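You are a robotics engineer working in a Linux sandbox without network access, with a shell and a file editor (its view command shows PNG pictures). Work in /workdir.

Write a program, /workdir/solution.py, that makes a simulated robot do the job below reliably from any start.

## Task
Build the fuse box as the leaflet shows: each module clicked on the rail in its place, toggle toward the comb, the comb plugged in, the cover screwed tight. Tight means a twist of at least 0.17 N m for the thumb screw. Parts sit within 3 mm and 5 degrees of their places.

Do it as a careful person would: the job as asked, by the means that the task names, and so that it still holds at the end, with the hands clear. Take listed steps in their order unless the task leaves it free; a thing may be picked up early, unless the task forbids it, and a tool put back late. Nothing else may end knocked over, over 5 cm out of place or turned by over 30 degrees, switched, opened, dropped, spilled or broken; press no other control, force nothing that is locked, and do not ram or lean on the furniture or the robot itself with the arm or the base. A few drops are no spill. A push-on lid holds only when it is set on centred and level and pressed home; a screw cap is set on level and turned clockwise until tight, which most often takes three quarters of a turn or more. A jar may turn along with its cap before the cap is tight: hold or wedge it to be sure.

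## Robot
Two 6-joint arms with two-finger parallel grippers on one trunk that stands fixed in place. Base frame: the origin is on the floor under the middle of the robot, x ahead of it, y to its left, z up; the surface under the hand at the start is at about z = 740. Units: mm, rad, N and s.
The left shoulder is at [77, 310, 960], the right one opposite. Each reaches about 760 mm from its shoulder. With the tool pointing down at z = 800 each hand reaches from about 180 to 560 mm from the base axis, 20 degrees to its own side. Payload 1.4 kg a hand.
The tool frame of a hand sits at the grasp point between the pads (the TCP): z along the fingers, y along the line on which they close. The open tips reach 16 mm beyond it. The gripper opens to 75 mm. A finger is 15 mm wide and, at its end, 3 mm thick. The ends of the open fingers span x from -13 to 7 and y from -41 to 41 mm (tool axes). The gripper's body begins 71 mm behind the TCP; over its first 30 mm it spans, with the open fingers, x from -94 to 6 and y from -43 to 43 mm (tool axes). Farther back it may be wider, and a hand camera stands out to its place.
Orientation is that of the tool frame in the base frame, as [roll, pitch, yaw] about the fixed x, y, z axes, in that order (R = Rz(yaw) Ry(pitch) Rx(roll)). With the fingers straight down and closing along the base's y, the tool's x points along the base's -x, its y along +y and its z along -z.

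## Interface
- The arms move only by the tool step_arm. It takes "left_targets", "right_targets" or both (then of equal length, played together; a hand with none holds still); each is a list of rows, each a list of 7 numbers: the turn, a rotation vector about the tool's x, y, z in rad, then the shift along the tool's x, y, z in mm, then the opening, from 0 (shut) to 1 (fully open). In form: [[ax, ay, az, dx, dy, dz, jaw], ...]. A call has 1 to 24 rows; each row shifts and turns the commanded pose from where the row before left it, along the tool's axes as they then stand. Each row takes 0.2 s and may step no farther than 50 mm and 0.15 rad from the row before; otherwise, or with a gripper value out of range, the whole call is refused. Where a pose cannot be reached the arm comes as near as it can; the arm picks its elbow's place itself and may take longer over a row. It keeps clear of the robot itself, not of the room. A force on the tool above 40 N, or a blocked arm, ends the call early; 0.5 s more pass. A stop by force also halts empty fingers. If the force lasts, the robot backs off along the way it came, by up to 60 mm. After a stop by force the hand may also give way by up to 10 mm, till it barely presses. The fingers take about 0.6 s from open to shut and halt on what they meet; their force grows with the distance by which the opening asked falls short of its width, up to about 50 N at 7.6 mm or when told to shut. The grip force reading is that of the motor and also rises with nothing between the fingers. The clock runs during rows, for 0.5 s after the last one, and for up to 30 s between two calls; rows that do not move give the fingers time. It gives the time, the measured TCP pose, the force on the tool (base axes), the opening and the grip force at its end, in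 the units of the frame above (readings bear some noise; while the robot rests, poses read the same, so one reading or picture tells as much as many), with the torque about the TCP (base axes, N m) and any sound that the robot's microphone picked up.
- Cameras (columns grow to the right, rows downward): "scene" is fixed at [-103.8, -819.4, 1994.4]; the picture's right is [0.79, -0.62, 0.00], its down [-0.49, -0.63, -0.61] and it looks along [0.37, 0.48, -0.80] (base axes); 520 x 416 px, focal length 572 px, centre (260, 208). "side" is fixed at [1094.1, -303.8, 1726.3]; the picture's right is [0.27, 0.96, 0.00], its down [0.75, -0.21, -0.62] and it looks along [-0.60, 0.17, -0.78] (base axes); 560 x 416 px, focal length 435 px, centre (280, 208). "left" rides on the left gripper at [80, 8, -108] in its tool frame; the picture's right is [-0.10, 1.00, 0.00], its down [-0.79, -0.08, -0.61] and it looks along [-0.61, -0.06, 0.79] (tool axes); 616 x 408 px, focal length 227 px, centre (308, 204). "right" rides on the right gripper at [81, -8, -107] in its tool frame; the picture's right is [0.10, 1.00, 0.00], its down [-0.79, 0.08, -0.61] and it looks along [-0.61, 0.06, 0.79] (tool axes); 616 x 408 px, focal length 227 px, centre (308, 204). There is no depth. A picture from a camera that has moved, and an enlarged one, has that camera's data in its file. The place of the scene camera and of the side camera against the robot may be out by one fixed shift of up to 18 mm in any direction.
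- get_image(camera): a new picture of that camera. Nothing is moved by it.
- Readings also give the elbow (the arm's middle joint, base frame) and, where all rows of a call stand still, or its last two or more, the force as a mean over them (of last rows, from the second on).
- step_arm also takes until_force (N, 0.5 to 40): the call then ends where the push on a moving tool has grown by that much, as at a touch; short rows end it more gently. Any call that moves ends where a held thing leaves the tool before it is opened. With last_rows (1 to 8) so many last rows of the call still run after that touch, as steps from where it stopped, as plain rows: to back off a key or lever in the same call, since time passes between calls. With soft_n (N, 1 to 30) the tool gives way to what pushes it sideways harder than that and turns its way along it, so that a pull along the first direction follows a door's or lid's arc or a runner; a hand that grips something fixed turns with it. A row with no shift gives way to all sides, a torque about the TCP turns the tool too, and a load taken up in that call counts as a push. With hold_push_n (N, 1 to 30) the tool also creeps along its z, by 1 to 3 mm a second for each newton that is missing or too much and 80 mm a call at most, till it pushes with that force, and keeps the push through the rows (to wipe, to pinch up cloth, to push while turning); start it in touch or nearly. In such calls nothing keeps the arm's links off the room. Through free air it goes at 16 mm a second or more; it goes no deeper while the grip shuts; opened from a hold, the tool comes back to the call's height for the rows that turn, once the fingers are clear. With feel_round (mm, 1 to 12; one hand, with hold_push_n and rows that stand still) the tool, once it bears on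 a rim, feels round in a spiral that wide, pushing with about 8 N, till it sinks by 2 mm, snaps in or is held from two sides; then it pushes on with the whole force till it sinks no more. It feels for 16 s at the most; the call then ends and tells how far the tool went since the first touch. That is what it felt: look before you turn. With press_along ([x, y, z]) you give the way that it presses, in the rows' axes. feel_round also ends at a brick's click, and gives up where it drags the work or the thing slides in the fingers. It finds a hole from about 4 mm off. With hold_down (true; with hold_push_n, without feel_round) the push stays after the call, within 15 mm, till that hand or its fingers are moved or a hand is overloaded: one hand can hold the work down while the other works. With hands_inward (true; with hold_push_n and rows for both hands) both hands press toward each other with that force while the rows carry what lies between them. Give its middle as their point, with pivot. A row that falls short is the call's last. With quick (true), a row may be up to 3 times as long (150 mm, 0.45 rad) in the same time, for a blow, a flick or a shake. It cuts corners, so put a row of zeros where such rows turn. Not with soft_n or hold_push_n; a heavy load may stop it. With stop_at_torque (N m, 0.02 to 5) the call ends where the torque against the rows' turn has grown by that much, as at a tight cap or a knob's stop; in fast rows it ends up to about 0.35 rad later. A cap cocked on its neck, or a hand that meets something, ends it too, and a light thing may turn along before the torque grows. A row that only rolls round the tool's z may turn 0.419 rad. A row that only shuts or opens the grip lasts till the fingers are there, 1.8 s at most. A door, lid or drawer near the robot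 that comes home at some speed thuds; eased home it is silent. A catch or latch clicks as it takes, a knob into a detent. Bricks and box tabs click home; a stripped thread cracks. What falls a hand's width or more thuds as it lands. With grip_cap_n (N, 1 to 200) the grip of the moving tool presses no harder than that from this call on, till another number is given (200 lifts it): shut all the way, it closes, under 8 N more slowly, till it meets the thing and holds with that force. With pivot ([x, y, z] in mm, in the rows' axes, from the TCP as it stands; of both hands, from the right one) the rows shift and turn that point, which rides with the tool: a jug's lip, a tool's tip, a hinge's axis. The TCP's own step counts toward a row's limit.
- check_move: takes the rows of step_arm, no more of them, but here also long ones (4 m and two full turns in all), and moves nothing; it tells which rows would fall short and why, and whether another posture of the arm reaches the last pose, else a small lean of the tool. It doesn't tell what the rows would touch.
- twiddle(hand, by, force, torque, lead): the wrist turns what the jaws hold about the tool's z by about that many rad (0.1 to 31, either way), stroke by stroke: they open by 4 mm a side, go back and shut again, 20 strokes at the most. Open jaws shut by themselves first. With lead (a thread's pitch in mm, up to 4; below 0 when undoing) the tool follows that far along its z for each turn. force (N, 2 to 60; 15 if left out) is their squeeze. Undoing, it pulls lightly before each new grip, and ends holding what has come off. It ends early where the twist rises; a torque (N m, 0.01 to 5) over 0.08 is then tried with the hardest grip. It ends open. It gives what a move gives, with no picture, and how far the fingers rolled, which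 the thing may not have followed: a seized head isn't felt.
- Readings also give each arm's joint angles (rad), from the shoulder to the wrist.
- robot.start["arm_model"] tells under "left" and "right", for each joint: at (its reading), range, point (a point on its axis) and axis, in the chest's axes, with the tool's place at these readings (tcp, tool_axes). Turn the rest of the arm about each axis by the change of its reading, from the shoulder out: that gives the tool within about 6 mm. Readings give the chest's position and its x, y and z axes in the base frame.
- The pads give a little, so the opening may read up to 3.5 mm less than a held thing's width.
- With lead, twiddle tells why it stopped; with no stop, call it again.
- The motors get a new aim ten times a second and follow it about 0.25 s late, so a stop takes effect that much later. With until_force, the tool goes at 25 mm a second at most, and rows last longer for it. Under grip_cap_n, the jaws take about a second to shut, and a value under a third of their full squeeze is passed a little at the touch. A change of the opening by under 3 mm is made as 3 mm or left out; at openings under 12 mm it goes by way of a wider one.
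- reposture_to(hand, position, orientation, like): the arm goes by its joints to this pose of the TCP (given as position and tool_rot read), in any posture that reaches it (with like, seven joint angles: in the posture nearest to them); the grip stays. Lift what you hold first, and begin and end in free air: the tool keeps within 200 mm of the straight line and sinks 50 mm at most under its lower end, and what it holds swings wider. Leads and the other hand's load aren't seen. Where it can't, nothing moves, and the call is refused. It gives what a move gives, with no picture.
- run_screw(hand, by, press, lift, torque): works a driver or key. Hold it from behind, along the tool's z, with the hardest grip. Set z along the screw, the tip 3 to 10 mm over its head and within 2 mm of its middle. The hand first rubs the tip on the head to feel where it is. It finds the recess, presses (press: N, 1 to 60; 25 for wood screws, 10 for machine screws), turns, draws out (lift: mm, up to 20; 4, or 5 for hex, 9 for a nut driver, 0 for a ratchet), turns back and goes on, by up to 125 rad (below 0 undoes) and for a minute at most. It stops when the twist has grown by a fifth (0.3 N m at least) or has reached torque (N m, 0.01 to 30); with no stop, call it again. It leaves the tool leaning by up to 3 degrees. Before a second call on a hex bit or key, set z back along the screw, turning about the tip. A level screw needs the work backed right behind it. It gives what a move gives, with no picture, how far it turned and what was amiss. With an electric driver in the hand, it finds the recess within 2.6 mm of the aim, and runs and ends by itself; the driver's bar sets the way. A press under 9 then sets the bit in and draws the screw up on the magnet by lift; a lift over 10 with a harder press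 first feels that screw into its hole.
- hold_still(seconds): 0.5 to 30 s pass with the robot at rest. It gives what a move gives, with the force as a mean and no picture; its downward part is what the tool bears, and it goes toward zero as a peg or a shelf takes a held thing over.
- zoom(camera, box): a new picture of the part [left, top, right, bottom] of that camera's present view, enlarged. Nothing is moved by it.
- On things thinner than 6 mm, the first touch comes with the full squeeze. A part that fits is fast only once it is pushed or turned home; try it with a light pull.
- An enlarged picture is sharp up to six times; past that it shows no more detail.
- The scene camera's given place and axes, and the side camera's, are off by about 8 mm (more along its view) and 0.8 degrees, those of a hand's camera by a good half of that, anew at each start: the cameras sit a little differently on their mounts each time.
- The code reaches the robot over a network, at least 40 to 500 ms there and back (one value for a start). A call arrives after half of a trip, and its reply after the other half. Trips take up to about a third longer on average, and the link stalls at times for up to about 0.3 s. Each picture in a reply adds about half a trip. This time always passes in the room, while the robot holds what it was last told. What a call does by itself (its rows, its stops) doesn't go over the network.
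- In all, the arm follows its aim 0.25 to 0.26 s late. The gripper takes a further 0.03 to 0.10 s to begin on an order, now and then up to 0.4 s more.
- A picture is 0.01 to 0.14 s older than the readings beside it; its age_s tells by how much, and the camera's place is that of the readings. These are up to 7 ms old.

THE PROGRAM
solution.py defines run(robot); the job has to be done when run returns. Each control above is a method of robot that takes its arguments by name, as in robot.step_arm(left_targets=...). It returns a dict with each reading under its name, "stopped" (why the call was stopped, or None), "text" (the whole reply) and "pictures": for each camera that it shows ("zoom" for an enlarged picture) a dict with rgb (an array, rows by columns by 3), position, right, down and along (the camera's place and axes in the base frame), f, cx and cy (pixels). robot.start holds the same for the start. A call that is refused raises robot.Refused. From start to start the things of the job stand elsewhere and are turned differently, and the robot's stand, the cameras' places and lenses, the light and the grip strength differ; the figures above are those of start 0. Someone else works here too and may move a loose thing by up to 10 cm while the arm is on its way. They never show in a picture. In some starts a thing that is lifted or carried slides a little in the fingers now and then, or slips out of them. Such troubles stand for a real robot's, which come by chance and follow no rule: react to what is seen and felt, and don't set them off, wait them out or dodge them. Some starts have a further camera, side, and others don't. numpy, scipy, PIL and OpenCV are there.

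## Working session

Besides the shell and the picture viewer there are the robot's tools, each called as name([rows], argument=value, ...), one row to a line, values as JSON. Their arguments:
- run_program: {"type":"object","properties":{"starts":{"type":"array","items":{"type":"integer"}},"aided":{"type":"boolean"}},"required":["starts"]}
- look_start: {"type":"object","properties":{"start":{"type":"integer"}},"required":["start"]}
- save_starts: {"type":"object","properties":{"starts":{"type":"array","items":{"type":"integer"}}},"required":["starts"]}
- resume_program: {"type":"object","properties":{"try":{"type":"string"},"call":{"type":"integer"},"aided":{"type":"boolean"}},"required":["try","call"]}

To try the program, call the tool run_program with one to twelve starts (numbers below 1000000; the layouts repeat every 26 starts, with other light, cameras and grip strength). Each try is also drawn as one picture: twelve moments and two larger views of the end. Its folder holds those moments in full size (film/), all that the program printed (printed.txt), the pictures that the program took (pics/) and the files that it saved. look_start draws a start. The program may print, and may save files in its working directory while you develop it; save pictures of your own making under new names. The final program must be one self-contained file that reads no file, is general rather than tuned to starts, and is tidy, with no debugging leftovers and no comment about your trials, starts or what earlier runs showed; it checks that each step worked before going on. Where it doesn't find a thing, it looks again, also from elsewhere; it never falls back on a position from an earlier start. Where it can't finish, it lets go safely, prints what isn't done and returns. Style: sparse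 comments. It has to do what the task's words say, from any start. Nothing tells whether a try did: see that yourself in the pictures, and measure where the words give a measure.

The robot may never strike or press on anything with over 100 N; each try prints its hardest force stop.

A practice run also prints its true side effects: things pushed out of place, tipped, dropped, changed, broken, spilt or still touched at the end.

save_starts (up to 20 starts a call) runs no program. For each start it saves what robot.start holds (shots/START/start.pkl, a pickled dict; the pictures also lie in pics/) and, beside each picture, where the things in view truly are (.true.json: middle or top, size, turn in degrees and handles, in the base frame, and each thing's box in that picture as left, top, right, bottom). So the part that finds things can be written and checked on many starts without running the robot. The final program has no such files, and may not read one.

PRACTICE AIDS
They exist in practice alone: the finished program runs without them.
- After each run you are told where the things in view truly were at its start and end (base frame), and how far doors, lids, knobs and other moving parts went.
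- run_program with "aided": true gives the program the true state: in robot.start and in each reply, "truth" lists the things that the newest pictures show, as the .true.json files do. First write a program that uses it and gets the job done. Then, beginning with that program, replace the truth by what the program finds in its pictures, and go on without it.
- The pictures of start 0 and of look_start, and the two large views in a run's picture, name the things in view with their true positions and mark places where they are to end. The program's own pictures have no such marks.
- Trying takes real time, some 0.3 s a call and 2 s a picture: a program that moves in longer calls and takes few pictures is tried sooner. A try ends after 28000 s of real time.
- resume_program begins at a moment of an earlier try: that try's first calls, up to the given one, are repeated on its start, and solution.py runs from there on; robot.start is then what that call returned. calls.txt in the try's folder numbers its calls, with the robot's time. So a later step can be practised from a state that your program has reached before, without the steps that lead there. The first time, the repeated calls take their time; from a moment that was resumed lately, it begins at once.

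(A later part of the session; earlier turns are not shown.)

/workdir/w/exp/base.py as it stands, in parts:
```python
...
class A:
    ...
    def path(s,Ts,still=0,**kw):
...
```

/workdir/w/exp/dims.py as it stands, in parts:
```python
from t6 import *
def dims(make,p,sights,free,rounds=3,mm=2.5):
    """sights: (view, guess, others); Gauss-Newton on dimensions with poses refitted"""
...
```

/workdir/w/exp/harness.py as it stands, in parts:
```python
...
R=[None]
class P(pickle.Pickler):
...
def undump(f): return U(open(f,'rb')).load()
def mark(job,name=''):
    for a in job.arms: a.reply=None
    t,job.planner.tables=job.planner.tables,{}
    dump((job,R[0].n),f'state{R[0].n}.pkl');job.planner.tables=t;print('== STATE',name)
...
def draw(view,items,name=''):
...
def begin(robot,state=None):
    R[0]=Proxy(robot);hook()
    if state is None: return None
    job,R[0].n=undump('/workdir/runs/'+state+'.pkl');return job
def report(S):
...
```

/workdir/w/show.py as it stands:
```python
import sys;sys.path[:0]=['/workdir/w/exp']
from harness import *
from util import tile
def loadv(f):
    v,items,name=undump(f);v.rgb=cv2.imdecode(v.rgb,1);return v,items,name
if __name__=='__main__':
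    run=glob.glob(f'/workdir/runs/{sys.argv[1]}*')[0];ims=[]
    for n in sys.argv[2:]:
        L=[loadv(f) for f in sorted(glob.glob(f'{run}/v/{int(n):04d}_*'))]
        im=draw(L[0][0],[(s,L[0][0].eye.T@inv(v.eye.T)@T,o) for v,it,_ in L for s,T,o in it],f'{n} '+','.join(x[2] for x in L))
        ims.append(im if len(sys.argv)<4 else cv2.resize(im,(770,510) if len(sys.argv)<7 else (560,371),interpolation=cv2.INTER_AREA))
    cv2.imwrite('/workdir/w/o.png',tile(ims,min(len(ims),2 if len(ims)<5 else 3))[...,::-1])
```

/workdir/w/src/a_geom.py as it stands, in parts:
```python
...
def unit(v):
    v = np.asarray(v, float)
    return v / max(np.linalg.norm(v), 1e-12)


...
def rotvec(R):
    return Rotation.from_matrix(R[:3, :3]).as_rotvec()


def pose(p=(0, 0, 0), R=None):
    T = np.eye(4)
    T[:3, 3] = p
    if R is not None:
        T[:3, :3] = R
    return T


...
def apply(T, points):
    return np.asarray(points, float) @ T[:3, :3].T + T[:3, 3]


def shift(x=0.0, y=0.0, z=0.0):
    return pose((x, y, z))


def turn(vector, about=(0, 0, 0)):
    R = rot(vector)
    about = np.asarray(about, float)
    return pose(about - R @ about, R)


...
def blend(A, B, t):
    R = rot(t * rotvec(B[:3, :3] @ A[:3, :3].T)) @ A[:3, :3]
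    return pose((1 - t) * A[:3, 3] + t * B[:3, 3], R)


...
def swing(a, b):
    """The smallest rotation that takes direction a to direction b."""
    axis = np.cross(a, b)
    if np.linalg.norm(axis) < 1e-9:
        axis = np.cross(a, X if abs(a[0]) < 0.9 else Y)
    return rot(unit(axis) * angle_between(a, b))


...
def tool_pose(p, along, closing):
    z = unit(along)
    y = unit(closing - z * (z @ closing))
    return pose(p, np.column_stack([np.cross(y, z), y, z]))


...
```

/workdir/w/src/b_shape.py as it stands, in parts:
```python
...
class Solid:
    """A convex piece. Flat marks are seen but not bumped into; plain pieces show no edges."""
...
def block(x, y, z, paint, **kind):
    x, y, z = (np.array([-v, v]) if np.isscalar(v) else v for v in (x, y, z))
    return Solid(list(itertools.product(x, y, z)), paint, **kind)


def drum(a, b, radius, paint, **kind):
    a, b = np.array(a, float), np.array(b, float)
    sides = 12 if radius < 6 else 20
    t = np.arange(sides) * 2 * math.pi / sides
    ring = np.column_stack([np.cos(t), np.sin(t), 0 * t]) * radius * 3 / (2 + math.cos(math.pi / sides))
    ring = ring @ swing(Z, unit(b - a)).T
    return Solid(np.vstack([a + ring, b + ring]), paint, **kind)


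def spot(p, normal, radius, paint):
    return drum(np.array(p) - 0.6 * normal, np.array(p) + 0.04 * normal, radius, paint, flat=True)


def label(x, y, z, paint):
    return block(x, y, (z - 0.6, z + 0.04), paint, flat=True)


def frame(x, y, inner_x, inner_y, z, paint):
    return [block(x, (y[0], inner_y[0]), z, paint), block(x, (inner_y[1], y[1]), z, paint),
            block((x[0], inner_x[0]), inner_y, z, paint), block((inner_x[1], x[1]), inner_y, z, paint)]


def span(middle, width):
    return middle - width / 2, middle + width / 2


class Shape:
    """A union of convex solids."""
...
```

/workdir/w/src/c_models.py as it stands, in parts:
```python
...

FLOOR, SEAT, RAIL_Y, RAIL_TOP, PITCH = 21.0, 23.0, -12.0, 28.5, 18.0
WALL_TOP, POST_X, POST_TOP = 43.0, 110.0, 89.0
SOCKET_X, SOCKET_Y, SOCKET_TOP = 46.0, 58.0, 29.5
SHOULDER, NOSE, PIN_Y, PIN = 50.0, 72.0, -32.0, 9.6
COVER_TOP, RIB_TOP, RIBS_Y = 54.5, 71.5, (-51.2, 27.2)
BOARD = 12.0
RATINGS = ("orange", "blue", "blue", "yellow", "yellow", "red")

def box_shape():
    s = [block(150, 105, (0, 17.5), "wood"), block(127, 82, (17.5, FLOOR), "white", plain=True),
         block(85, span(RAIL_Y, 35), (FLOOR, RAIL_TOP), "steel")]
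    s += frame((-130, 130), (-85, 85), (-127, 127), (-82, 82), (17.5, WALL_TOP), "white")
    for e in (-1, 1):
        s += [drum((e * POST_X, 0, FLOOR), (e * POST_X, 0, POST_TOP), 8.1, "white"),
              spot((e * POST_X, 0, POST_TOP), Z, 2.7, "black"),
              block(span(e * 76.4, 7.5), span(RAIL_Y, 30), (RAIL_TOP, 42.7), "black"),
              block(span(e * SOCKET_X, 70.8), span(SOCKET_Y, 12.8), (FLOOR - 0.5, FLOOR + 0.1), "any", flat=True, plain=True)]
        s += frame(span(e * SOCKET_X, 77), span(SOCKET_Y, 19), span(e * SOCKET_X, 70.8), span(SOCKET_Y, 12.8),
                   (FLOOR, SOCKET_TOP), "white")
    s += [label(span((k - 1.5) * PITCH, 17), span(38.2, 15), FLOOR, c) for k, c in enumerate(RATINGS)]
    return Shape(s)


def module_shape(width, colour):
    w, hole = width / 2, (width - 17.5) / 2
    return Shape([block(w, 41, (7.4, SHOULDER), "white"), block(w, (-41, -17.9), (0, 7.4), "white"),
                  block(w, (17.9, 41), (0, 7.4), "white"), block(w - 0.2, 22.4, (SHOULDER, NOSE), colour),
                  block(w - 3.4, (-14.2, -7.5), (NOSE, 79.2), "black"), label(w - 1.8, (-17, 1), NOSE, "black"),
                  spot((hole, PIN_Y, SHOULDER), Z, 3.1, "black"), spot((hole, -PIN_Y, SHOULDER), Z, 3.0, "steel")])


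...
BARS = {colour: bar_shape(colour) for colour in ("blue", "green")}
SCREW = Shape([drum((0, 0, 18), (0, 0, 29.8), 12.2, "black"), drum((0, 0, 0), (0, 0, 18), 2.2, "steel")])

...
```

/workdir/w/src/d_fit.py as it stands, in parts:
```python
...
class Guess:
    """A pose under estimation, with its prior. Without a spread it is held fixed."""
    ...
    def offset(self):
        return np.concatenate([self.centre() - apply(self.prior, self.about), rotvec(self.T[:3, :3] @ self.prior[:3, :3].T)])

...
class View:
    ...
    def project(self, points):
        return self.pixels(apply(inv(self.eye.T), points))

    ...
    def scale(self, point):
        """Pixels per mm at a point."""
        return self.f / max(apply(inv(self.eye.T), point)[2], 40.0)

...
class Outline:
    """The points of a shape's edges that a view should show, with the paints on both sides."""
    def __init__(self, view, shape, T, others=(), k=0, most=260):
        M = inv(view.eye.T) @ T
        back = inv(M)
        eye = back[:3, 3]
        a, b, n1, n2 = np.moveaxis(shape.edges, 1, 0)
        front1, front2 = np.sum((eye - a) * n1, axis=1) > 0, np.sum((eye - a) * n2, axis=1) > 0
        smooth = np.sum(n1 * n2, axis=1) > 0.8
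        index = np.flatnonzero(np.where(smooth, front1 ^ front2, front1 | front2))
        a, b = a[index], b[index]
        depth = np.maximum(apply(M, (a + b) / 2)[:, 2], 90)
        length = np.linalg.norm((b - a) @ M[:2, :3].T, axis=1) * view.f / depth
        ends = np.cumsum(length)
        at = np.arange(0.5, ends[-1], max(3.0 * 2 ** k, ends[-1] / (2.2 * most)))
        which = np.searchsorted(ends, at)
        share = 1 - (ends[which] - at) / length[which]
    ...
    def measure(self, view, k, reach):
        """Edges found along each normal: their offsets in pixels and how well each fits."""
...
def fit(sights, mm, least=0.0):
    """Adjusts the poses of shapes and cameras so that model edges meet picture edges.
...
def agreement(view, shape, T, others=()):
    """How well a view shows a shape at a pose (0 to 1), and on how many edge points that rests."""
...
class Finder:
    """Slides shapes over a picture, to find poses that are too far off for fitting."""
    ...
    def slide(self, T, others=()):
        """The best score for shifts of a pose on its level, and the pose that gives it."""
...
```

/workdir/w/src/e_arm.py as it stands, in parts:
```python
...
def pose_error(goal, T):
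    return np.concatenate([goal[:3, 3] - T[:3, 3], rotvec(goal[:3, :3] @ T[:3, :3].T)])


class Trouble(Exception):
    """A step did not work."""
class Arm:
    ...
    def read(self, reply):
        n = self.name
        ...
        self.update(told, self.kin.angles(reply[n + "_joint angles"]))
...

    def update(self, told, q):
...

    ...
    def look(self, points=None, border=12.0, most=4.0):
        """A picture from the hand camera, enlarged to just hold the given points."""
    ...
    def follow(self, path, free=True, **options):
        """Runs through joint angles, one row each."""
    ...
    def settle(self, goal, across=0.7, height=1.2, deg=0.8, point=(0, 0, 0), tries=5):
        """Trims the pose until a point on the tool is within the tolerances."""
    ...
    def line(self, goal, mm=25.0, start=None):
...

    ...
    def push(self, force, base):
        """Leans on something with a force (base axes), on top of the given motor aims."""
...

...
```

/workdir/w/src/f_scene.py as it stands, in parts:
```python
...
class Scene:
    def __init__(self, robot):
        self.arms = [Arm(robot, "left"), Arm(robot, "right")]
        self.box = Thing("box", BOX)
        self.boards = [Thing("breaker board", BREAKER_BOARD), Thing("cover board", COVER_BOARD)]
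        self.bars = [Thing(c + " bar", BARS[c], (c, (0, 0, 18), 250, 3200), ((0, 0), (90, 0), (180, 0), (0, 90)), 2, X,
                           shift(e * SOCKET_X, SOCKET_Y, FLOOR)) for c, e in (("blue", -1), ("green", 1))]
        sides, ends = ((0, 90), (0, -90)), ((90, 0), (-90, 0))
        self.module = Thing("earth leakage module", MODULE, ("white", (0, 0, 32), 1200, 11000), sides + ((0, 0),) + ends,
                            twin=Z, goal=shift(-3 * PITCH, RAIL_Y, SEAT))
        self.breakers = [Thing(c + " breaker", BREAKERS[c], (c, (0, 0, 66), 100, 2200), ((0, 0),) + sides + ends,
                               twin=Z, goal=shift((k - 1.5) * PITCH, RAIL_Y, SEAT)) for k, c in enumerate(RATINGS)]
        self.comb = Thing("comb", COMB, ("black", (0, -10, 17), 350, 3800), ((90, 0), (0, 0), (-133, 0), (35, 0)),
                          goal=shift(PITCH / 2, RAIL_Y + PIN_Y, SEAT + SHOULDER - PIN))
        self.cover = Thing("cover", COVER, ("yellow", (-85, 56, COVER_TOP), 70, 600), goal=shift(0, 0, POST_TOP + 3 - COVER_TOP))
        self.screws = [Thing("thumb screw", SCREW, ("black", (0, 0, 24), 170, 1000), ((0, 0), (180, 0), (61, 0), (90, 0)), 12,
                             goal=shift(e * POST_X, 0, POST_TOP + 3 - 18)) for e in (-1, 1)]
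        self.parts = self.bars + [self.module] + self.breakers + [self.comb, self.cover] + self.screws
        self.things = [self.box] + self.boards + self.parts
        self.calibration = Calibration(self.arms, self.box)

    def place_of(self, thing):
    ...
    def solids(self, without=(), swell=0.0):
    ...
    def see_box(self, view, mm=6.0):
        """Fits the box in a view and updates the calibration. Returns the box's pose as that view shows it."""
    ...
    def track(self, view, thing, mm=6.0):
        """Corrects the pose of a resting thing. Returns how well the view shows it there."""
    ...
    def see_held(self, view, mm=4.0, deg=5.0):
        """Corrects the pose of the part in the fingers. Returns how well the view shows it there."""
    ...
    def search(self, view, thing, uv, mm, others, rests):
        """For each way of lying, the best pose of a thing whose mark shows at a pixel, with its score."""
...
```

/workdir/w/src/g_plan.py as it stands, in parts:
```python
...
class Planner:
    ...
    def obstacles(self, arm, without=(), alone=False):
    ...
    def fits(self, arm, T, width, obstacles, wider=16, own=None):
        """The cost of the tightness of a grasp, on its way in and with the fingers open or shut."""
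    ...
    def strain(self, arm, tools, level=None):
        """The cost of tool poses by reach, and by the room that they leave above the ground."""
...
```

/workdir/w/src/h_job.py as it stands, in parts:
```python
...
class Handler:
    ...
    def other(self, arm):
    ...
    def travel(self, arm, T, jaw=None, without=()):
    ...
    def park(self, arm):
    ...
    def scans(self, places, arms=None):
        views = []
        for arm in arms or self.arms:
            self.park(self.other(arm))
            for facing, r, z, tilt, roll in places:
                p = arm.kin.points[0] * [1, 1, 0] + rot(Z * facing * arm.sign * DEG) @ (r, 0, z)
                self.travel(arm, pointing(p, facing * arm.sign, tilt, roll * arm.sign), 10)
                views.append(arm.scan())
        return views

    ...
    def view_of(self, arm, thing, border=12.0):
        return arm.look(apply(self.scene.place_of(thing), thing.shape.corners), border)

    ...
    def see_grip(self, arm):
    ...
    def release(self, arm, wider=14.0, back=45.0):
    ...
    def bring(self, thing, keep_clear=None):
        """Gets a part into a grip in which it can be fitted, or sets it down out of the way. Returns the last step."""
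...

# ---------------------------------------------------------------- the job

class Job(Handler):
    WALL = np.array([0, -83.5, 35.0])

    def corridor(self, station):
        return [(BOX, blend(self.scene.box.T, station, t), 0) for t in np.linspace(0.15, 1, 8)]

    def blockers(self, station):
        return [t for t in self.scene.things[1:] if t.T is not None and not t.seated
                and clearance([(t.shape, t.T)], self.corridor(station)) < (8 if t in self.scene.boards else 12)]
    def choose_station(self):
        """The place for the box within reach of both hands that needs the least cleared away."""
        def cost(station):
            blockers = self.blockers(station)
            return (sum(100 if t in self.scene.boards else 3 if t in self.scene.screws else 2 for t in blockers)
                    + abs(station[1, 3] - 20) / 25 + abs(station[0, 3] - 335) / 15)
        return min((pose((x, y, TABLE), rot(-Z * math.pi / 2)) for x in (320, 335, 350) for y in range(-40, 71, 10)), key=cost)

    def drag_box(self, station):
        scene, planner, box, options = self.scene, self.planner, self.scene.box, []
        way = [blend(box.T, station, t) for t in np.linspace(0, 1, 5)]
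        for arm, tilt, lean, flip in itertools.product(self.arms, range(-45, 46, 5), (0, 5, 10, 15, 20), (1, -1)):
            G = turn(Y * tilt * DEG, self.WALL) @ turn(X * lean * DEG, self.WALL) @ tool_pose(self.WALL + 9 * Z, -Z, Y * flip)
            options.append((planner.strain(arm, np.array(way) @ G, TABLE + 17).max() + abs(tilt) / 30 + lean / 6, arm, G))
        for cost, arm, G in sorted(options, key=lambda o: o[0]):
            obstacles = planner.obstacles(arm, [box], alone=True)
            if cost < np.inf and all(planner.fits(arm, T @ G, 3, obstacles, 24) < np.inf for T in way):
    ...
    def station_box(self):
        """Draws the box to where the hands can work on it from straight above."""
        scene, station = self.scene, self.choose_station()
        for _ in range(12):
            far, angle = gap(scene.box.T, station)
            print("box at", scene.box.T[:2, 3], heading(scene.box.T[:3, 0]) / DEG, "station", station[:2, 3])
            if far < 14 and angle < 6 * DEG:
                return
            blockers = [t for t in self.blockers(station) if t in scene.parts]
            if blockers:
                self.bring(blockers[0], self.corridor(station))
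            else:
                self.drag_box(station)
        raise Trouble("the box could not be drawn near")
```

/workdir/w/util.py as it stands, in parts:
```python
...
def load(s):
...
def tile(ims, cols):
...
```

View /workdir/w/o.png

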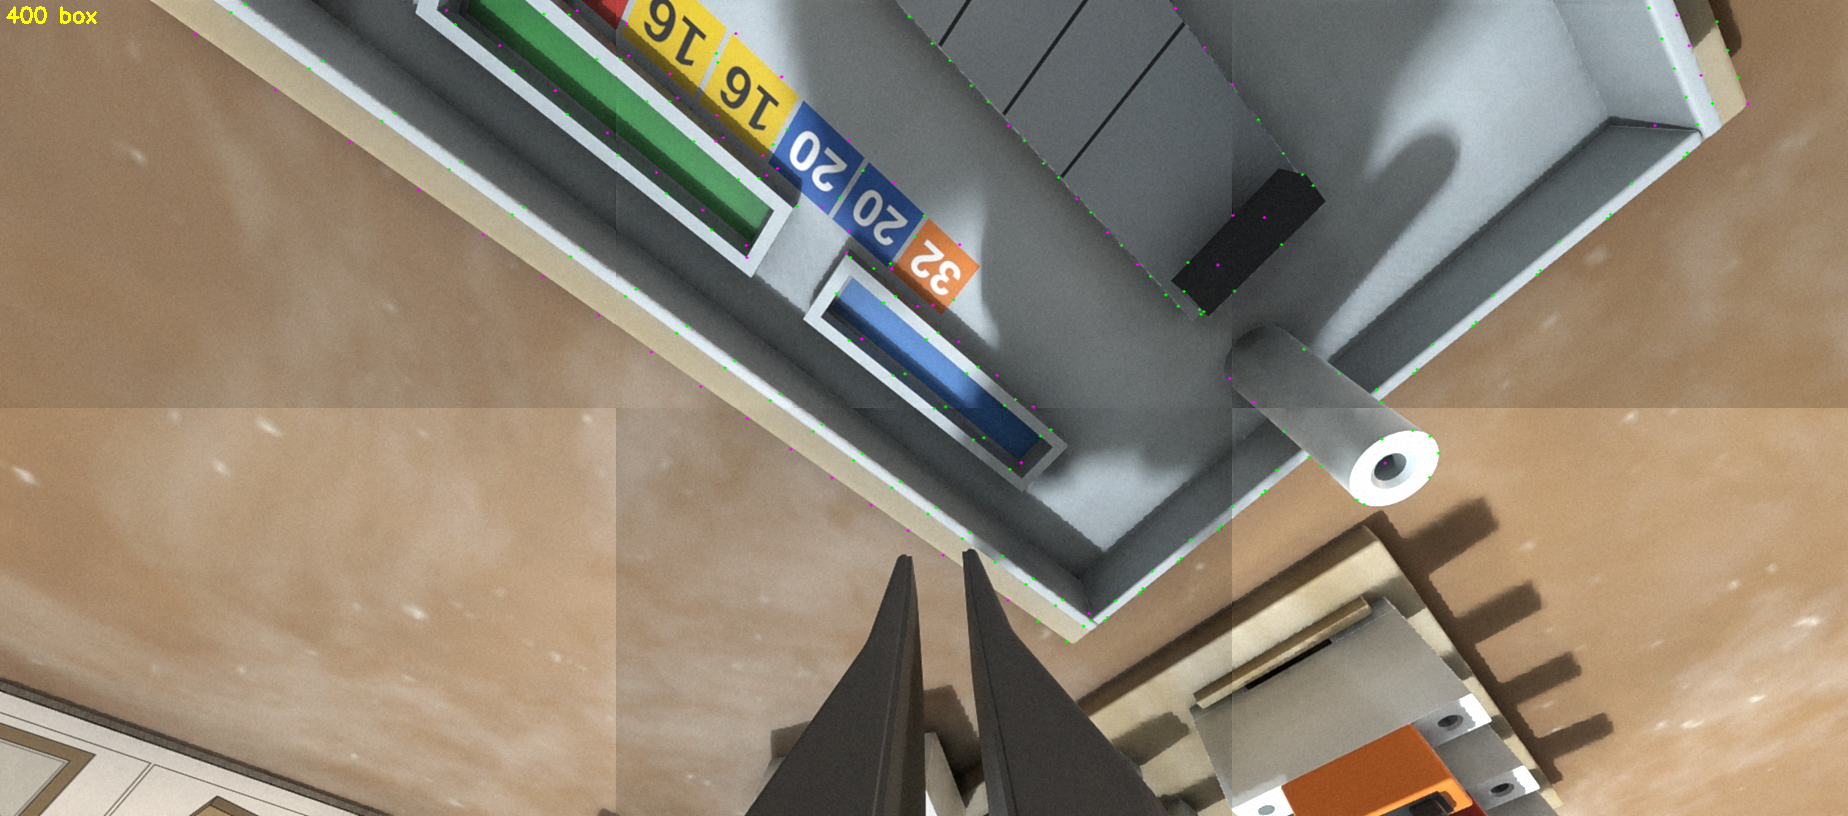

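```bash
cd /workdir/w; sed -i 's/smooth = np.sum(n1 \* n2, axis=1) > 0.8/smooth = np.sum(n1 * n2, axis=1) > 0.7/' src/d_fit.py
sed -i 's/^from t6 import \*/from harness import */' exp/dims.py
cat > exp/d1.py <<'E'
import sys;sys.path.insert(0,'/workdir/w')
from dims import *
from show import loadv,tile
np.set_printoptions(precision=2)
def box(p):
    globals().update({'_'+k:v for k,v in p.items()})
    s = [block(_bx, _by, (_b0, _bz), "wood"), block(_wx-_wt, _wy-_wt, (_bz, 21), "white", plain=True), block(_rx, span(_ry, _rw), (21, _rz), "steel")]
    s += frame((-_wx, _wx), (-_wy, _wy), (-_wx+_wt, _wx-_wt), (-_wy+_wt, _wy-_wt), (_bz, _wz), "white")
    for e in (-1, 1):
        s += [drum((e * 110, _py, 21), (e * 110, _py, _pz), _pr, "white"), spot((e * 110, _py, _pz), Z, _ph, "any"),
              block(span(e * _ex, _el), span(_ry, _ew), (_rz, _ez), "black"),
              block(span(e * _sx, _si), span(_sy, _sj), (20.5, 21.1), "blue" if e<0 else "green", flat=True, plain=True)]
        s += frame(span(e * _sx, _sl), span(_sy, _sw), span(e * _sx, _si), span(_sy, _sj), (21, _sz), "white")
    s += [label(span((k - 1.5) * 18+_lx, _lw), span(_ly, _lh), _lz, c) for k, c in enumerate(RATINGS)]
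    s += [label(span(k * 18+_kx, _kw), span(_ry, _kl), _rz, "black") for k in range(-2,4)]
    return Shape(s)
p=dict(bx=150,by=105,b0=0,bz=17.5,wx=130,wy=85,wt=3,wz=43,rx=85,ry=-12,rw=35,rz=28.5,py=0,pz=89,pr=8.1,ph=2.7,ex=76.4,el=7.5,ew=30,ez=42.7,sx=46,sy=58,si=70.8,sj=12.8,sl=77,sw=19,sz=29.5,lx=0,lw=17,ly=38.2,lh=15,lz=21,kx=0,kw=.8,kl=34)
if __name__=='__main__':
  V=[loadv(f) for f in sorted(glob.glob('/workdir/runs/018_start0/v/*box.pkl'))]
  si=[(v,Guess(it[0][1],20,5,BOX.middle),it[0][2]) for v,it,_ in V]
  for k in range(3): p=dims(box,p,si,[k for k in p if k not in('b0',)],3,2)
  v,g,o=si[int(sys.argv[1])];im=v.rgb.copy();ol=Outline(v,box(p),g.T,o,most=1500);ol.measure(v,0,3);s=np.max(ol.fits*np.exp(-.5*(ol.offsets/1.2)**2),1)
  for q,w in zip(ol.uv,s): cv2.circle(im,(int(q[0]*16),int(q[1]*16)),14,(0,255,0) if w>.3 else (255,0,255),-1,cv2.LINE_AA,4)
  cv2.imwrite('/workdir/w/o.png',im[...,::-1])
E
cat > exp/d2.py <<'E'
import sys;sys.path.insert(0,'/workdir/w')
from dims import *
from show import loadv,tile
np.set_printoptions(precision=2)
def lathe(profile,paint):
    return Solid(np.vstack([drum((0,0,z),(0,0,z+1),r,paint).corners[:20 if r>=6 else 12] for z,r in profile]),paint)
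def screw(p):
    globals().update({'_'+k:v for k,v in p.items()})
    return Shape([lathe([(_z0,_rb),(_z0+1.2,_R),(_z1-1.2,_R),(_z1,_rt)],"black"),drum((0,0,_zc),(0,0,_z0),_rc,"black"),drum((0,0,_s0),(0,0,_zc),_rs,"steel")])
p=dict(z0=18,rb=11.2,R=12.15,z1=30,rt=11.2,zc=14,rc=5.5,s0=0.2,rs=2.1)
V=[loadv(f)[0] for f in sorted(glob.glob('/workdir/runs/018_start0/v/*screw*.pkl'))][:10]
sh=screw(p);si=[]
for k,v in enumerate(V):
    c=np.array([288,-465,752.]) if k<6 else np.array([314,-272,755.]);best=(0,)
    F=Finder(v,sh,c,16);L=[F.slide(pose(c,rot(Z*a*DEG)@rot(X*(90 if k<6 else 0)*DEG))@shift(z=-15)) for a in range(0,360,15)]
    for _,T in sorted(L,key=lambda f:-f[0])[:3]:
        g=Guess(T,(10,10,1),(3,3,10),sh.middle);fit([(v,sh,g,[])],3);best=max(best,(agreement(v,sh,g.T)[0],g),key=lambda f:f[0])
    si.append((v,best[1],[]));print(round(best[0],2),apply(best[1].T,sh.middle),best[1].T[:3,2])
for k in range(2): p=dims(screw,p,si,[k for k in p if k not in('z1','R')],3,1)
cv2.imwrite('/workdir/w/o2.png',tile([cv2.resize(draw(v,[(screw(p),g.T,[])])[60:550,200:720],(400,377)) for v,g,o in si[:8]],4)[...,::-1])
E
cd exp; (python d1.py 1 &  python d2.py; wait)
```

```text
0.3 [ 289.53 -463.06  753.09] [-0.18 -0.98  0.02]
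0.34 [ 287.15 -480.2   753.88] [ 0.19  0.98 -0.  ]
0.37 [ 290.41 -461.3   752.24] [-0.15 -0.99 -0.08]
0.28 [ 292.13 -464.22  753.71] [-0.17 -0.99  0.02]
0.35 [ 290.53 -462.71  753.87] [-0.19 -0.98  0.02]
0.32 [ 291.76 -463.28  752.96] [-0.17 -0.98  0.05]
0.54 [ 314.24 -268.01  759.03] [-0.03 -0.    1.  ]
0.47 [ 314.82 -266.87  758.46] [-0.02  0.04  1.  ]
0.6 [ 314.23 -269.29  759.21] [-0.01 -0.03  1.  ]
0.5 [ 315.41 -267.45  759.73] [-0.02  0.04  1.  ]
score 0.344 {'z0': 18.13, 'rb': 11.35, 'rt': 11.38, 'zc': 13.95, 'rc': 5.81, 's0': 1.21, 'rs': 2.01}
score 0.348 {'z0': 18.14, 'rb': 11.43, 'rt': 11.4, 'zc': 13.93, 'rc': 5.84, 's0': 2.03, 'rs': 1.93}
score 0.622 {'bx': 149.83, 'by': 105.0, 'bz': 17.28, 'wx': 129.97, 'wy': 85.02, 'wt': 3.17, 'wz': 43.58, 'rx': 84.68, 'ry': -12.1, 'rw': 34.51, 'rz': 29.36, 'py': -0.24, 'pz': 89.43, 'pr': 8.22, 'ph': 2.88, 'ex': 76.31, 'el': 7.53, 'ew': 29.97, 'ez': 43.53, 'sx': 46.03, 'sy': 57.91, 'si': 70.58, 'sj': 12.28, 'sl': 77.01, 'sw': 18.74, 'sz': 30.16, 'lx': 0.04, 'lw': 16.84, 'ly': 38.51, 'lh': 14.95, 'lz': 22.38, 'kx': -0.01, 'kw': 0.57, 'kl': 34.37}
score 0.622 {'bx': 149.77, 'by': 104.96, 'bz': 17.33, 'wx': 129.92, 'wy': 84.96, 'wt': 3.15, 'wz': 43.63, 'rx': 84.66, 'ry': -12.11, 'rw': 34.5, 'rz': 29.42, 'py': -0.21, 'pz': 89.37, 'pr': 8.21, 'ph': 2.96, 'ex': 76.28, 'el': 7.56, 'ew': 29.98, 'ez': 43.55, 'sx': 46.07, 'sy': 57.89, 'si': 70.55, 'sj': 12.26, 'sl': 76.96, 'sw': 18.74, 'sz': 30.13, 'lx': 0.02, 'lw': 16.82, 'ly': 38.49, 'lh': 14.93, 'lz': 22.38, 'kx': -0.01, 'kw': 0.59, 'kl': 34.53}
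score 0.621 {'bx': 149.79, 'by': 104.97, 'bz': 17.32, 'wx': 129.92, 'wy': 84.98, 'wt': 3.15, 'wz': 43.63, 'rx': 84.67, 'ry': -12.12, 'rw': 34.49, 'rz': 29.42, 'py': -0.25, 'pz': 89.41, 'pr': 8.24, 'ph': 2.9, 'ex': 76.28, 'el': 7.55, 'ew': 30.02, 'ez': 43.55, 'sx': 46.02, 'sy': 57.88, 'si': 70.48, 'sj': 12.25, 'sl': 77.02, 'sw': 18.69, 'sz': 30.17, 'lx': 0.04, 'lw': 16.84, 'ly': 38.48, 'lh': 14.97, 'lz': 22.45, 'kx': -0.0, 'kw': 0.57, 'kl': 34.06}
```

View /workdir/w/o2.png

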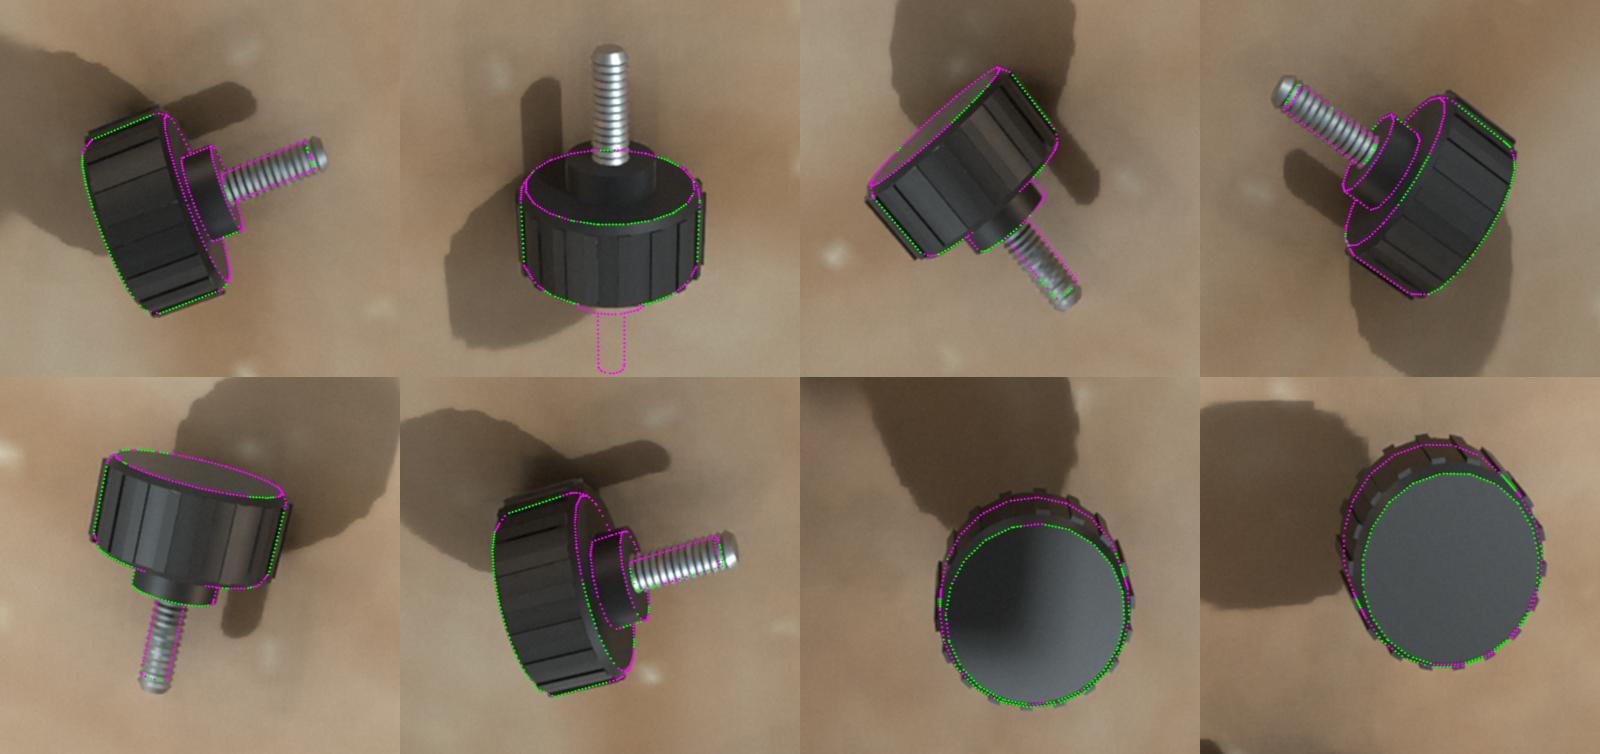

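```bash
cd /workdir/w; python - <<'E'
p='src/b_shape.py';s=open(p).read()
old=s[s.index('def drum('):s.index('def spot(')]
new='''def ring(radius):
    sides = 12 if radius < 5 else 20
    t = np.arange(sides) * 2 * math.pi / sides
    return np.column_stack([np.cos(t), np.sin(t), 0 * t]) * radius * 3 / (2 + math.cos(math.pi / sides))


def drum(a, b, radius, paint, **kind):
    rim = ring(radius) @ swing(Z, unit(np.subtract(b, a))).T
    return Solid(np.vstack([rim + a, rim + b]), paint, **kind)


'''
s=s.replace(old,new);open(p,'w').write(s)
p='src/c_models.py';s=open(p).read()
s=s.replace('''FLOOR, SEAT, RAIL_Y, RAIL_TOP, PITCH = 21.0, 23.0, -12.0, 28.5, 18.0
WALL_TOP, POST_X, POST_TOP = 43.0, 110.0, 89.0
SOCKET_X, SOCKET_Y, SOCKET_TOP = 46.0, 58.0, 29.5''','''FLOOR, SEAT, RAIL_Y, RAIL_TOP, PITCH = 22.0, 23.0, -12.0, 29.5, 18.0
WALL_TOP, POST_X, POST_TOP = 43.7, 110.0, 89.5
SOCKET_X, SOCKET_Y, SOCKET_TOP = 46.0, 58.0, 30.2''')
old=s[s.index('def box_shape'):s.index('def module_shape')]
new='''def box_shape():
    s = [block(149.8, 105, (0, 17.4), "wood"), block(126.8, 81.8, (17.4, FLOOR), "white", plain=True),
         block(84.7, span(RAIL_Y, 34.6), (FLOOR, RAIL_TOP), "steel")]
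    s += frame((-130, 130), (-85, 85), (-126.8, 126.8), (-81.8, 81.8), (17.4, WALL_TOP), "white")
    for e, colour in ((-1, "blue"), (1, "green")):
        inner = span(e * SOCKET_X, 70.6), span(SOCKET_Y, 12.4)
        s += [drum((e * POST_X, 0, FLOOR), (e * POST_X, 0, POST_TOP), 8.2, "white"), spot((e * POST_X, 0, POST_TOP), Z, 2.9, "any"),
              block(span(e * 76.3, 7.6), span(RAIL_Y, 30), (RAIL_TOP, 43.6), "black"),
              block(*inner, (FLOOR - 0.5, FLOOR + 0.1), colour, flat=True, plain=True)]
        s += frame(span(e * SOCKET_X, 77), span(SOCKET_Y, 18.7), *inner, (FLOOR, SOCKET_TOP), "white")
    s += [label(span((k - 1.5) * PITCH, 16.8), span(38.5, 15), FLOOR + 0.4, c) for k, c in enumerate(RATINGS)]
    return Shape(s)


'''
s=s.replace(old,new)
s=s.replace('''SCREW = Shape([drum((0, 0, 18), (0, 0, 29.8), 12.2, "black"), drum((0, 0, 0), (0, 0, 18), 2.2, "steel")])''','''SCREW = Shape([Solid(np.vstack([ring(r) + z * Z for z, r in ((18, 11.4), (19.1, 12.3), (28.9, 12.3), (30, 11.4))]), "black"),
               drum((0, 0, SHAFT), (0, 0, 18), 5.8, "black"), drum((0, 0, 0), (0, 0, SHAFT), 2.0, "steel")])''')
s=s.replace("BOARD = 12.0","BOARD, SHAFT = 12.0, 14.0")
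open(p,'w').write(s)
p='src/f_scene.py';s=open(p).read()
s=s.replace("((0, 0), (180, 0), (61, 0), (90, 0)), 12","((0, 0), (180, 0), (90, 0)), 12").replace("POST_TOP + 3 - 18))","POST_TOP + 3 - SHAFT))")
open(p,'w').write(s)
E
cat > exp/d3.py <<'E'
import sys;sys.path.insert(0,'/workdir/w')
from show import *
from util import load
R[0]=None
class F: pass
r=F();r.start=load(0);S=Scene(r);th=S.screws[0]
V=[loadv(f)[0] for f in sorted(glob.glob('/workdir/runs/018_start0/v/*screw*.pkl'))][:10]
def down(v,k):
    w=copy.copy(v);w.rgb=cv2.resize(v.rgb,None,fx=k,fy=k,interpolation=cv2.INTER_AREA);w.size=np.array(w.rgb.shape[1::-1]);w.f=v.f*k;w.c=(v.c+.5)*k-.5;w._levels=[];return w
for k in (.25,.5,1):
  ims=[]
  for i,v in enumerate(V):
    v=down(v,k);c=np.array([290,-461,752.]) if i<6 else np.array([314,-268,764.])
    f=sorted(S.search(v,th,v.project(c),16,[],th.rests),key=lambda f:-f[0])
    print(k,round(v.scale(c),1),*[f'{s:.2f} {apply(T,(0,0,24))} {T[:3,2]}' if j<1 else f'{s:.2f} {T[:3,2]}' for j,(s,_,T) in enumerate(f[:3])],sep=' | ')
E
cd exp; python d3.py
```

```text
0.25 | 1.6 | 0.48 [ 287.9 -471.9  753.5] [-0.2 -1.   0. ] | 0.16 [-0. -0. -1.] | 0.16 [-0. -0.  1.]
0.25 | 1.6 | 0.42 [ 289.  -471.5  753.8] [-0.2 -1.   0. ] | 0.30 [-0. -0.  1.] | 0.29 [-0. -0.  1.]
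0.25 | 1.6 | 0.52 [ 291.  -470.5  749.8] [-0.1 -1.  -0.1] | 0.17 [-0. -0.  1.] | 0.16 [-0. -0.  1.]
0.25 | 1.6 | 0.40 [ 290.7 -473.1  753.1] [-0.1 -1.   0. ] | 0.22 [-0. -0.  1.] | 0.21 [-0. -0.  1.]
0.25 | 1.6 | 0.21 [ 291.7 -471.7  745.8] [ 0. -0. -1.] | 0.20 [-0.  0.  1.] | 0.20 [-0. -0.  1.]
0.25 | 1.6 | 0.40 [ 289.7 -471.4  753.4] [-0.2 -1.   0. ]
0.25 | 1.6 | 0.58 [ 313.3 -268.3  770.4] [0. 0. 1.] | 0.55 [0. 0. 1.]
0.25 | 1.7 | 0.61 [ 314.5 -266.3  768. ] [ 0. -0.  1.] | 0.60 [ 0. -0.  1.]
0.25 | 1.6 | 0.65 [ 313.6 -270.2  769.7] [0. 0. 1.] | 0.62 [ 0. -0.  1.]
0.25 | 1.7 | 0.58 [ 315.3 -267.   768.7] [ 0. -0.  1.] | 0.57 [ 0. -0.  1.]
0.5 | 3.2 | 0.34 [ 288.2 -471.9  752.3] [-0.2 -1.   0. ] | 0.13 [ 0. -0. -1.] | 0.12 [-0. -0.  1.]
0.5 | 3.2 | 0.33 [ 288.9 -471.7  753.4] [ 0.2  1.  -0. ] | 0.24 [-0.2 -0.1  1. ] | 0.19 [-0. -0.  1.]
0.5 | 3.1 | 0.45 [ 291.7 -470.2  746.9] [-0.1 -1.  -0.1] | 0.15 [0. 0. 1.] | 0.14 [0. 0. 1.]
0.5 | 3.2 | 0.32 [ 291.  -473.   753.4] [-0.1 -1.   0. ] | 0.16 [-0. -0.  1.] | 0.15 [-0. -0.  1.]
0.5 | 3.1 | 0.38 [ 288.9 -471.5  754.3] [-0.2 -1.   0. ] | 0.14 [0. 0. 1.] | 0.14 [-0.  0. -1.]
0.5 | 3.2 | 0.33 [ 289.9 -471.8  752.7] [-0.2 -1.   0. ] | 0.11 [ 0. -0.  1.]
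0.5 | 3.3 | 0.49 [ 314.  -268.1  767.6] [0. 0. 1.] | 0.49 [0. 0. 1.]
0.5 | 3.3 | 0.52 [ 314.2 -266.2  768.6] [ 0. -0.  1.] | 0.51 [ 0. -0.  1.]
0.5 | 3.2 | 0.58 [ 314.1 -269.7  768.4] [-0.  0.  1.] | 0.58 [-0. -0.  1.]
0.5 | 3.4 | 0.49 [ 315.3 -267.   768.4] [-0. -0.  1.] | 0.49 [-0. -0.  1.]
1 | 6.4 | 0.31 [ 288.4 -472.1  751.7] [-0.2 -1.   0. ] | 0.13 [-0.  0. -1.] | 0.12 [-0. -0.  1.]
1 | 6.5 | 0.33 [ 288.9 -471.9  753.1] [ 0.2  1.  -0. ] | 0.28 [-0.2 -0.1  1. ] | 0.21 [-0.  0.  1.]
1 | 6.3 | 0.41 [ 292.  -470.1  746.4] [-0.1 -1.  -0.1] | 0.13 [-0.  0.  1.] | 0.12 [0. 0. 1.]
1 | 6.4 | 0.27 [ 290.4 -472.6  754.6] [-0.2 -1.   0. ] | 0.19 [ 0.1  0.1 -1. ] | 0.15 [ 0. -0.  1.]
1 | 6.3 | 0.35 [ 289.2 -471.3  752.8] [-0.2 -1.   0. ] | 0.14 [ 0. -0. -1.] | 0.14 [0. 0. 1.]
1 | 6.4 | 0.28 [ 289.1 -471.3  753.6] [-0.2 -1.   0. ] | 0.12 [ 0. -0.  1.]
1 | 6.6 | 0.55 [ 314.3 -268.   766.5] [0. 0. 1.] | 0.55 [0. 0. 1.]
1 | 6.7 | 0.47 [ 314.9 -266.5  766.4] [ 0. -0.  1.] | 0.46 [ 0. -0.  1.]
1 | 6.5 | 0.61 [ 314.5 -269.1  766.9] [ 0. -0.  1.] | 0.61 [ 0. -0.  1.]
1 | 6.7 | 0.50 [ 315.5 -267.2  767.1] [0. 0. 1.] | 0.50 [0. 0. 1.]
```

```bash
cd /workdir/w/exp; cat > q.py <<'E'
from harness import *
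J,n=undump('/workdir/runs/017_start13/state83.pkl');S=J.scene;P=J.planner
for x in (320,335,350): print(x,[[t.name[:6] for t in J.blockers(pose((x,y,740),rot(-Z*math.pi/2)))] for y in range(-40,71,20)])
st=J.choose_station();box=S.box;way=[blend(box.T,st,t) for t in np.linspace(0,1,5)];o=[]
for arm, tilt, lean, flip in itertools.product(J.arms, range(-45, 46, 5), (0, 5, 10, 15, 20), (1, -1)):
    G = turn(Y * tilt * DEG, J.WALL) @ turn(X * lean * DEG, J.WALL) @ tool_pose(J.WALL + 9 * Z, -Z, Y * flip)
    c=P.strain(arm, np.array(way) @ G, TABLE + 17).max()
    if c<np.inf: print(arm.name,tilt,lean,flip,round(c,1),np.array([P.fits(arm,T@G,3,P.obstacles(arm,[box],alone=True),24) for T in way]))
E
python q.py | head -30
```

```text
320 [['comb'], ['comb'], [], ['breake', 'green '], ['breake', 'green ', 'orange'], ['breake', 'green ', 'orange']]
335 [['comb'], ['comb'], ['green '], ['breake', 'green '], ['breake', 'green ', 'orange'], ['breake', 'green ', 'orange']]
350 [['comb'], ['comb'], ['green '], ['breake', 'green '], ['breake', 'green ', 'orange'], ['breake', 'green ', 'orange']]
left -45 5 1 1.3 [ 0.  0.  0.  0. inf]
left -45 10 1 1.0 [ 0.  0.  0.  0. inf]
left -45 15 1 1.4 [ 0.  0.  0.  0. inf]
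left -45 20 1 1.9 [ 0.  0.  0.  0. inf]
left -40 5 1 2.3 [ 0.  0.  0.  0. inf]
left -40 10 1 0.1 [ 0.  0.  0.  0. inf]
left -40 15 1 0.0 [ 0.  0.  0.  0. inf]
left -40 20 1 0.4 [ 0.  0.  0.  0. inf]
left -35 10 1 1.3 [ 0.  0.  0.  0. inf]
left -35 15 1 0.0 [ 0.  0.  0.  0. inf]
left -35 20 1 0.0 [ 0.  0.  0.  0. inf]
left -30 15 1 0.7 [ 0.  0.  0.  0. inf]
left -30 20 1 0.0 [ 0.  0.  0.  0. inf]
left -25 15 1 2.9 [ 0.  0.  0.  0. inf]
left -25 20 1 0.5 [ 0.  0.  0.  0. inf]
left -20 20 1 2.4 [ 0.  0.  0.  0. inf]
right -30 15 -1 4.3 [ 0.  0.  0.  0. inf]
right -30 20 -1 2.2 [ 0.  0.  0.  0. inf]
right -25 15 -1 0.9 [ 0.  0.  0.  0. inf]
right -25 20 -1 0.7 [ 0.  0.  0.  0. inf]
right -20 10 -1 1.5 [ 0.  0.  0.  0. inf]
right -20 15 -1 0.0 [ 0.  0.  0.  0. inf]
right -20 20 -1 0.0 [ 0.  0.  0.  0. inf]
right -15 5 -1 2.5 [ 0.  0.  0.  0. inf]
right -15 10 -1 0.2 [ 0.  0.  0.  0. inf]
right -15 15 -1 0.0 [ 0.  0.  0.  0. inf]
right -15 20 -1 0.0 [ 0.  0.  0.  0. inf]
```

```bash
cd /workdir/w; python - <<'E'
p='src/h_job.py';s=open(p).read()
old=s[s.index('    def drag_box'):s.index('        self.park(self.other(arm))\n        self.travel(arm, box.T @ G')]
new='''    def hold_on_box(self, station):
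        """An arm and a grasp on the box's near wall, and the way that it can draw the box."""
        planner, box = self.planner, self.scene.box
        obstacles = planner.obstacles(self.arms[0], [box], alone=True)
        for share in (1.0, 0.75, 0.5, 0.3):
            way, options = [blend(box.T, station, t) for t in np.linspace(0, share, 5)], []
            for arm, tilt, lean, flip in itertools.product(self.arms, range(-45, 46, 5), (0, 5, 10, 15, 20), (1, -1)):
                G = turn(Y * tilt * DEG, self.WALL) @ turn(X * lean * DEG, self.WALL) @ tool_pose(self.WALL + 9 * Z, -Z, Y * flip)
                options.append((planner.strain(arm, np.array(way) @ G, TABLE + 17).max() + abs(tilt) / 30 + lean / 6, arm, G))
            for cost, arm, G in sorted(options, key=lambda o: o[0]):
                if cost < np.inf and all(planner.fits(arm, T @ G, 3, obstacles, 24) < np.inf for T in way[::-1]):
                    return arm, G, way
        raise Trouble("found no way to take hold of the box")

    def drag_box(self, station):
        scene, box = self.scene, self.scene.box
        arm, G, way = self.hold_on_box(station)
'''
s=s.replace(old,new).replace("if far < 14 and angle < 6 * DEG","if far < 20 and angle < 6 * DEG").replace("for x in (320, 335, 350)","for x in (335, 350, 365)")
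s=s.replace("return arm.look(apply(self.scene.place_of(thing), thing.shape.corners), border)","return arm.look(apply(self.scene.place_of(thing), thing.shape.corners), border, 1.6 if thing.shape is SCREW else 4)")
s=s.replace("class Job(Handler):","class Mover(Handler):").replace("# ---------------------------------------------------------------- the job\n","# ---------------------------------------------------------------- bringing the box within reach\n")
open(p,'w').write(s)
p='exp/harness.py';s=open(p).read()
s=s.replace("job,R[0].n=undump('/workdir/runs/'+state+'.pkl');return job","""job,R[0].n=undump('/workdir/runs/'+state+'.pkl');job.__class__=Job
    class F: start=pickle.load(open('/workdir/shots/0/start.pkl','rb'))
    fresh=Job(F)
    for a,b in zip([job,job.scene,job.planner]+job.arms+job.scene.things,[fresh,fresh.scene,fresh.planner]+fresh.arms+fresh.scene.things):
        for k,v in vars(b).items():
            if k not in vars(a) or k in('rests','mark'): setattr(a,k,v)
    for a,b in zip(job.scene.things,fresh.scene.things):
        if a.goal is not None: a.goal=min((t.goal for t in fresh.scene.parts if t.name==a.name),key=lambda g:gap(g,a.goal)[0])
    return job""")
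open(p,'w').write(s)
E
cat > src/i_build.py <<'E'
from h_job import *

# ---------------------------------------------------------------- the job

class Job(Mover):
    def sight(self, arm):
        """Looks at the held part and its place. Returns the tool pose that would put it there."""
        scene, thing = self.scene, arm.part
        B = scene.see_box(arm.look())
        if B is None:
            raise Trouble("the box was not seen")
        view = arm.look(np.vstack([apply(T, thing.shape.corners) for T in (B @ thing.goal, arm.T @ arm.grasp)]), 14,
                        2.0 if thing.shape is SCREW else 3.0)
        seen = Guess(B, 1.0, 0.15, apply(thing.goal, thing.shape.middle))
        fit([(view, BOX, seen, scene.solids([scene.box], 1.0))], 2)
        print("local", seen.offset()[:3], seen.offset()[3:] * 1000, agreement(view, BOX, seen.T, scene.solids([scene.box], 1.0)))
        scene.see_held(view, 2.5)
        return min((seen.T @ thing.goal @ S @ inv(arm.grasp) for S in thing.spins), key=lambda T: gap(T, arm.T)[1])

    def align(self, arm, end, height, tolerance=0.4):
        """Brings the held part to a height straight over its place. Returns the tool pose that puts it there."""
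        self.park(self.other(arm))
        self.travel(arm, shift(z=height + 40) @ end @ inv(arm.grasp))
        self.see_grip(arm)
        goal = self.sight(arm)
        self.slide(arm, shift(z=height + 3) @ goal, 8)
        for _ in range(4):
            point = arm.grasp[:3, 3]
            arm.settle(shift(z=height) @ goal, tolerance, 1.0, 0.4, point)
            goal = self.sight(arm)
            error = pose_error(shift(z=height) @ goal @ arm.grasp, arm.T @ arm.grasp)
            print("aligned", error * [1, 1, 1, 57, 57, 57])
            if np.abs(error[:2]).max() < 1.5 * tolerance and np.abs(error[3:]).max() < 0.8 * DEG:
                break
        return goal
E
cat >> exp/harness.py <<'E'
def rel(a,goal):
    E=inv(goal@a.grasp)@a.T@a.grasp;return np.r_[E[:3,3],rotvec(E)/DEG]
E
cat > /workdir/solution.py <<'E'
import sys;sys.path[:0]=['/workdir/w/exp']
from harness import *
def run(robot):
    J=begin(robot,'017_start0/state340');S=J.scene;a=J.arms[0];th=S.bars[0]
    st=J.bring(th);goal=J.align(a,st.end,11);mark(J,'over socket')
    for h in (8,5,2,-1):
        a.follow(a.line(shift(z=h)@goal,1.5,start=shift(z=h+3)@goal),free=False);print(h,rel(a,goal),a.force)
    base=a.aim.copy()
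    for F in (6,12,20,28):
        a.push(-F*Z,base);print('F',F,rel(a,goal),a.force)
    g=J.sight(a);print(rel(a,g))
    J.release(a,8);v=J.view_of(a,th,25);B=S.see_box(v);S.track(v,th);E=inv(B@th.goal)@th.T;print(E[:3,3],rotvec(E)/DEG)
E
```

```text
(no output)
```

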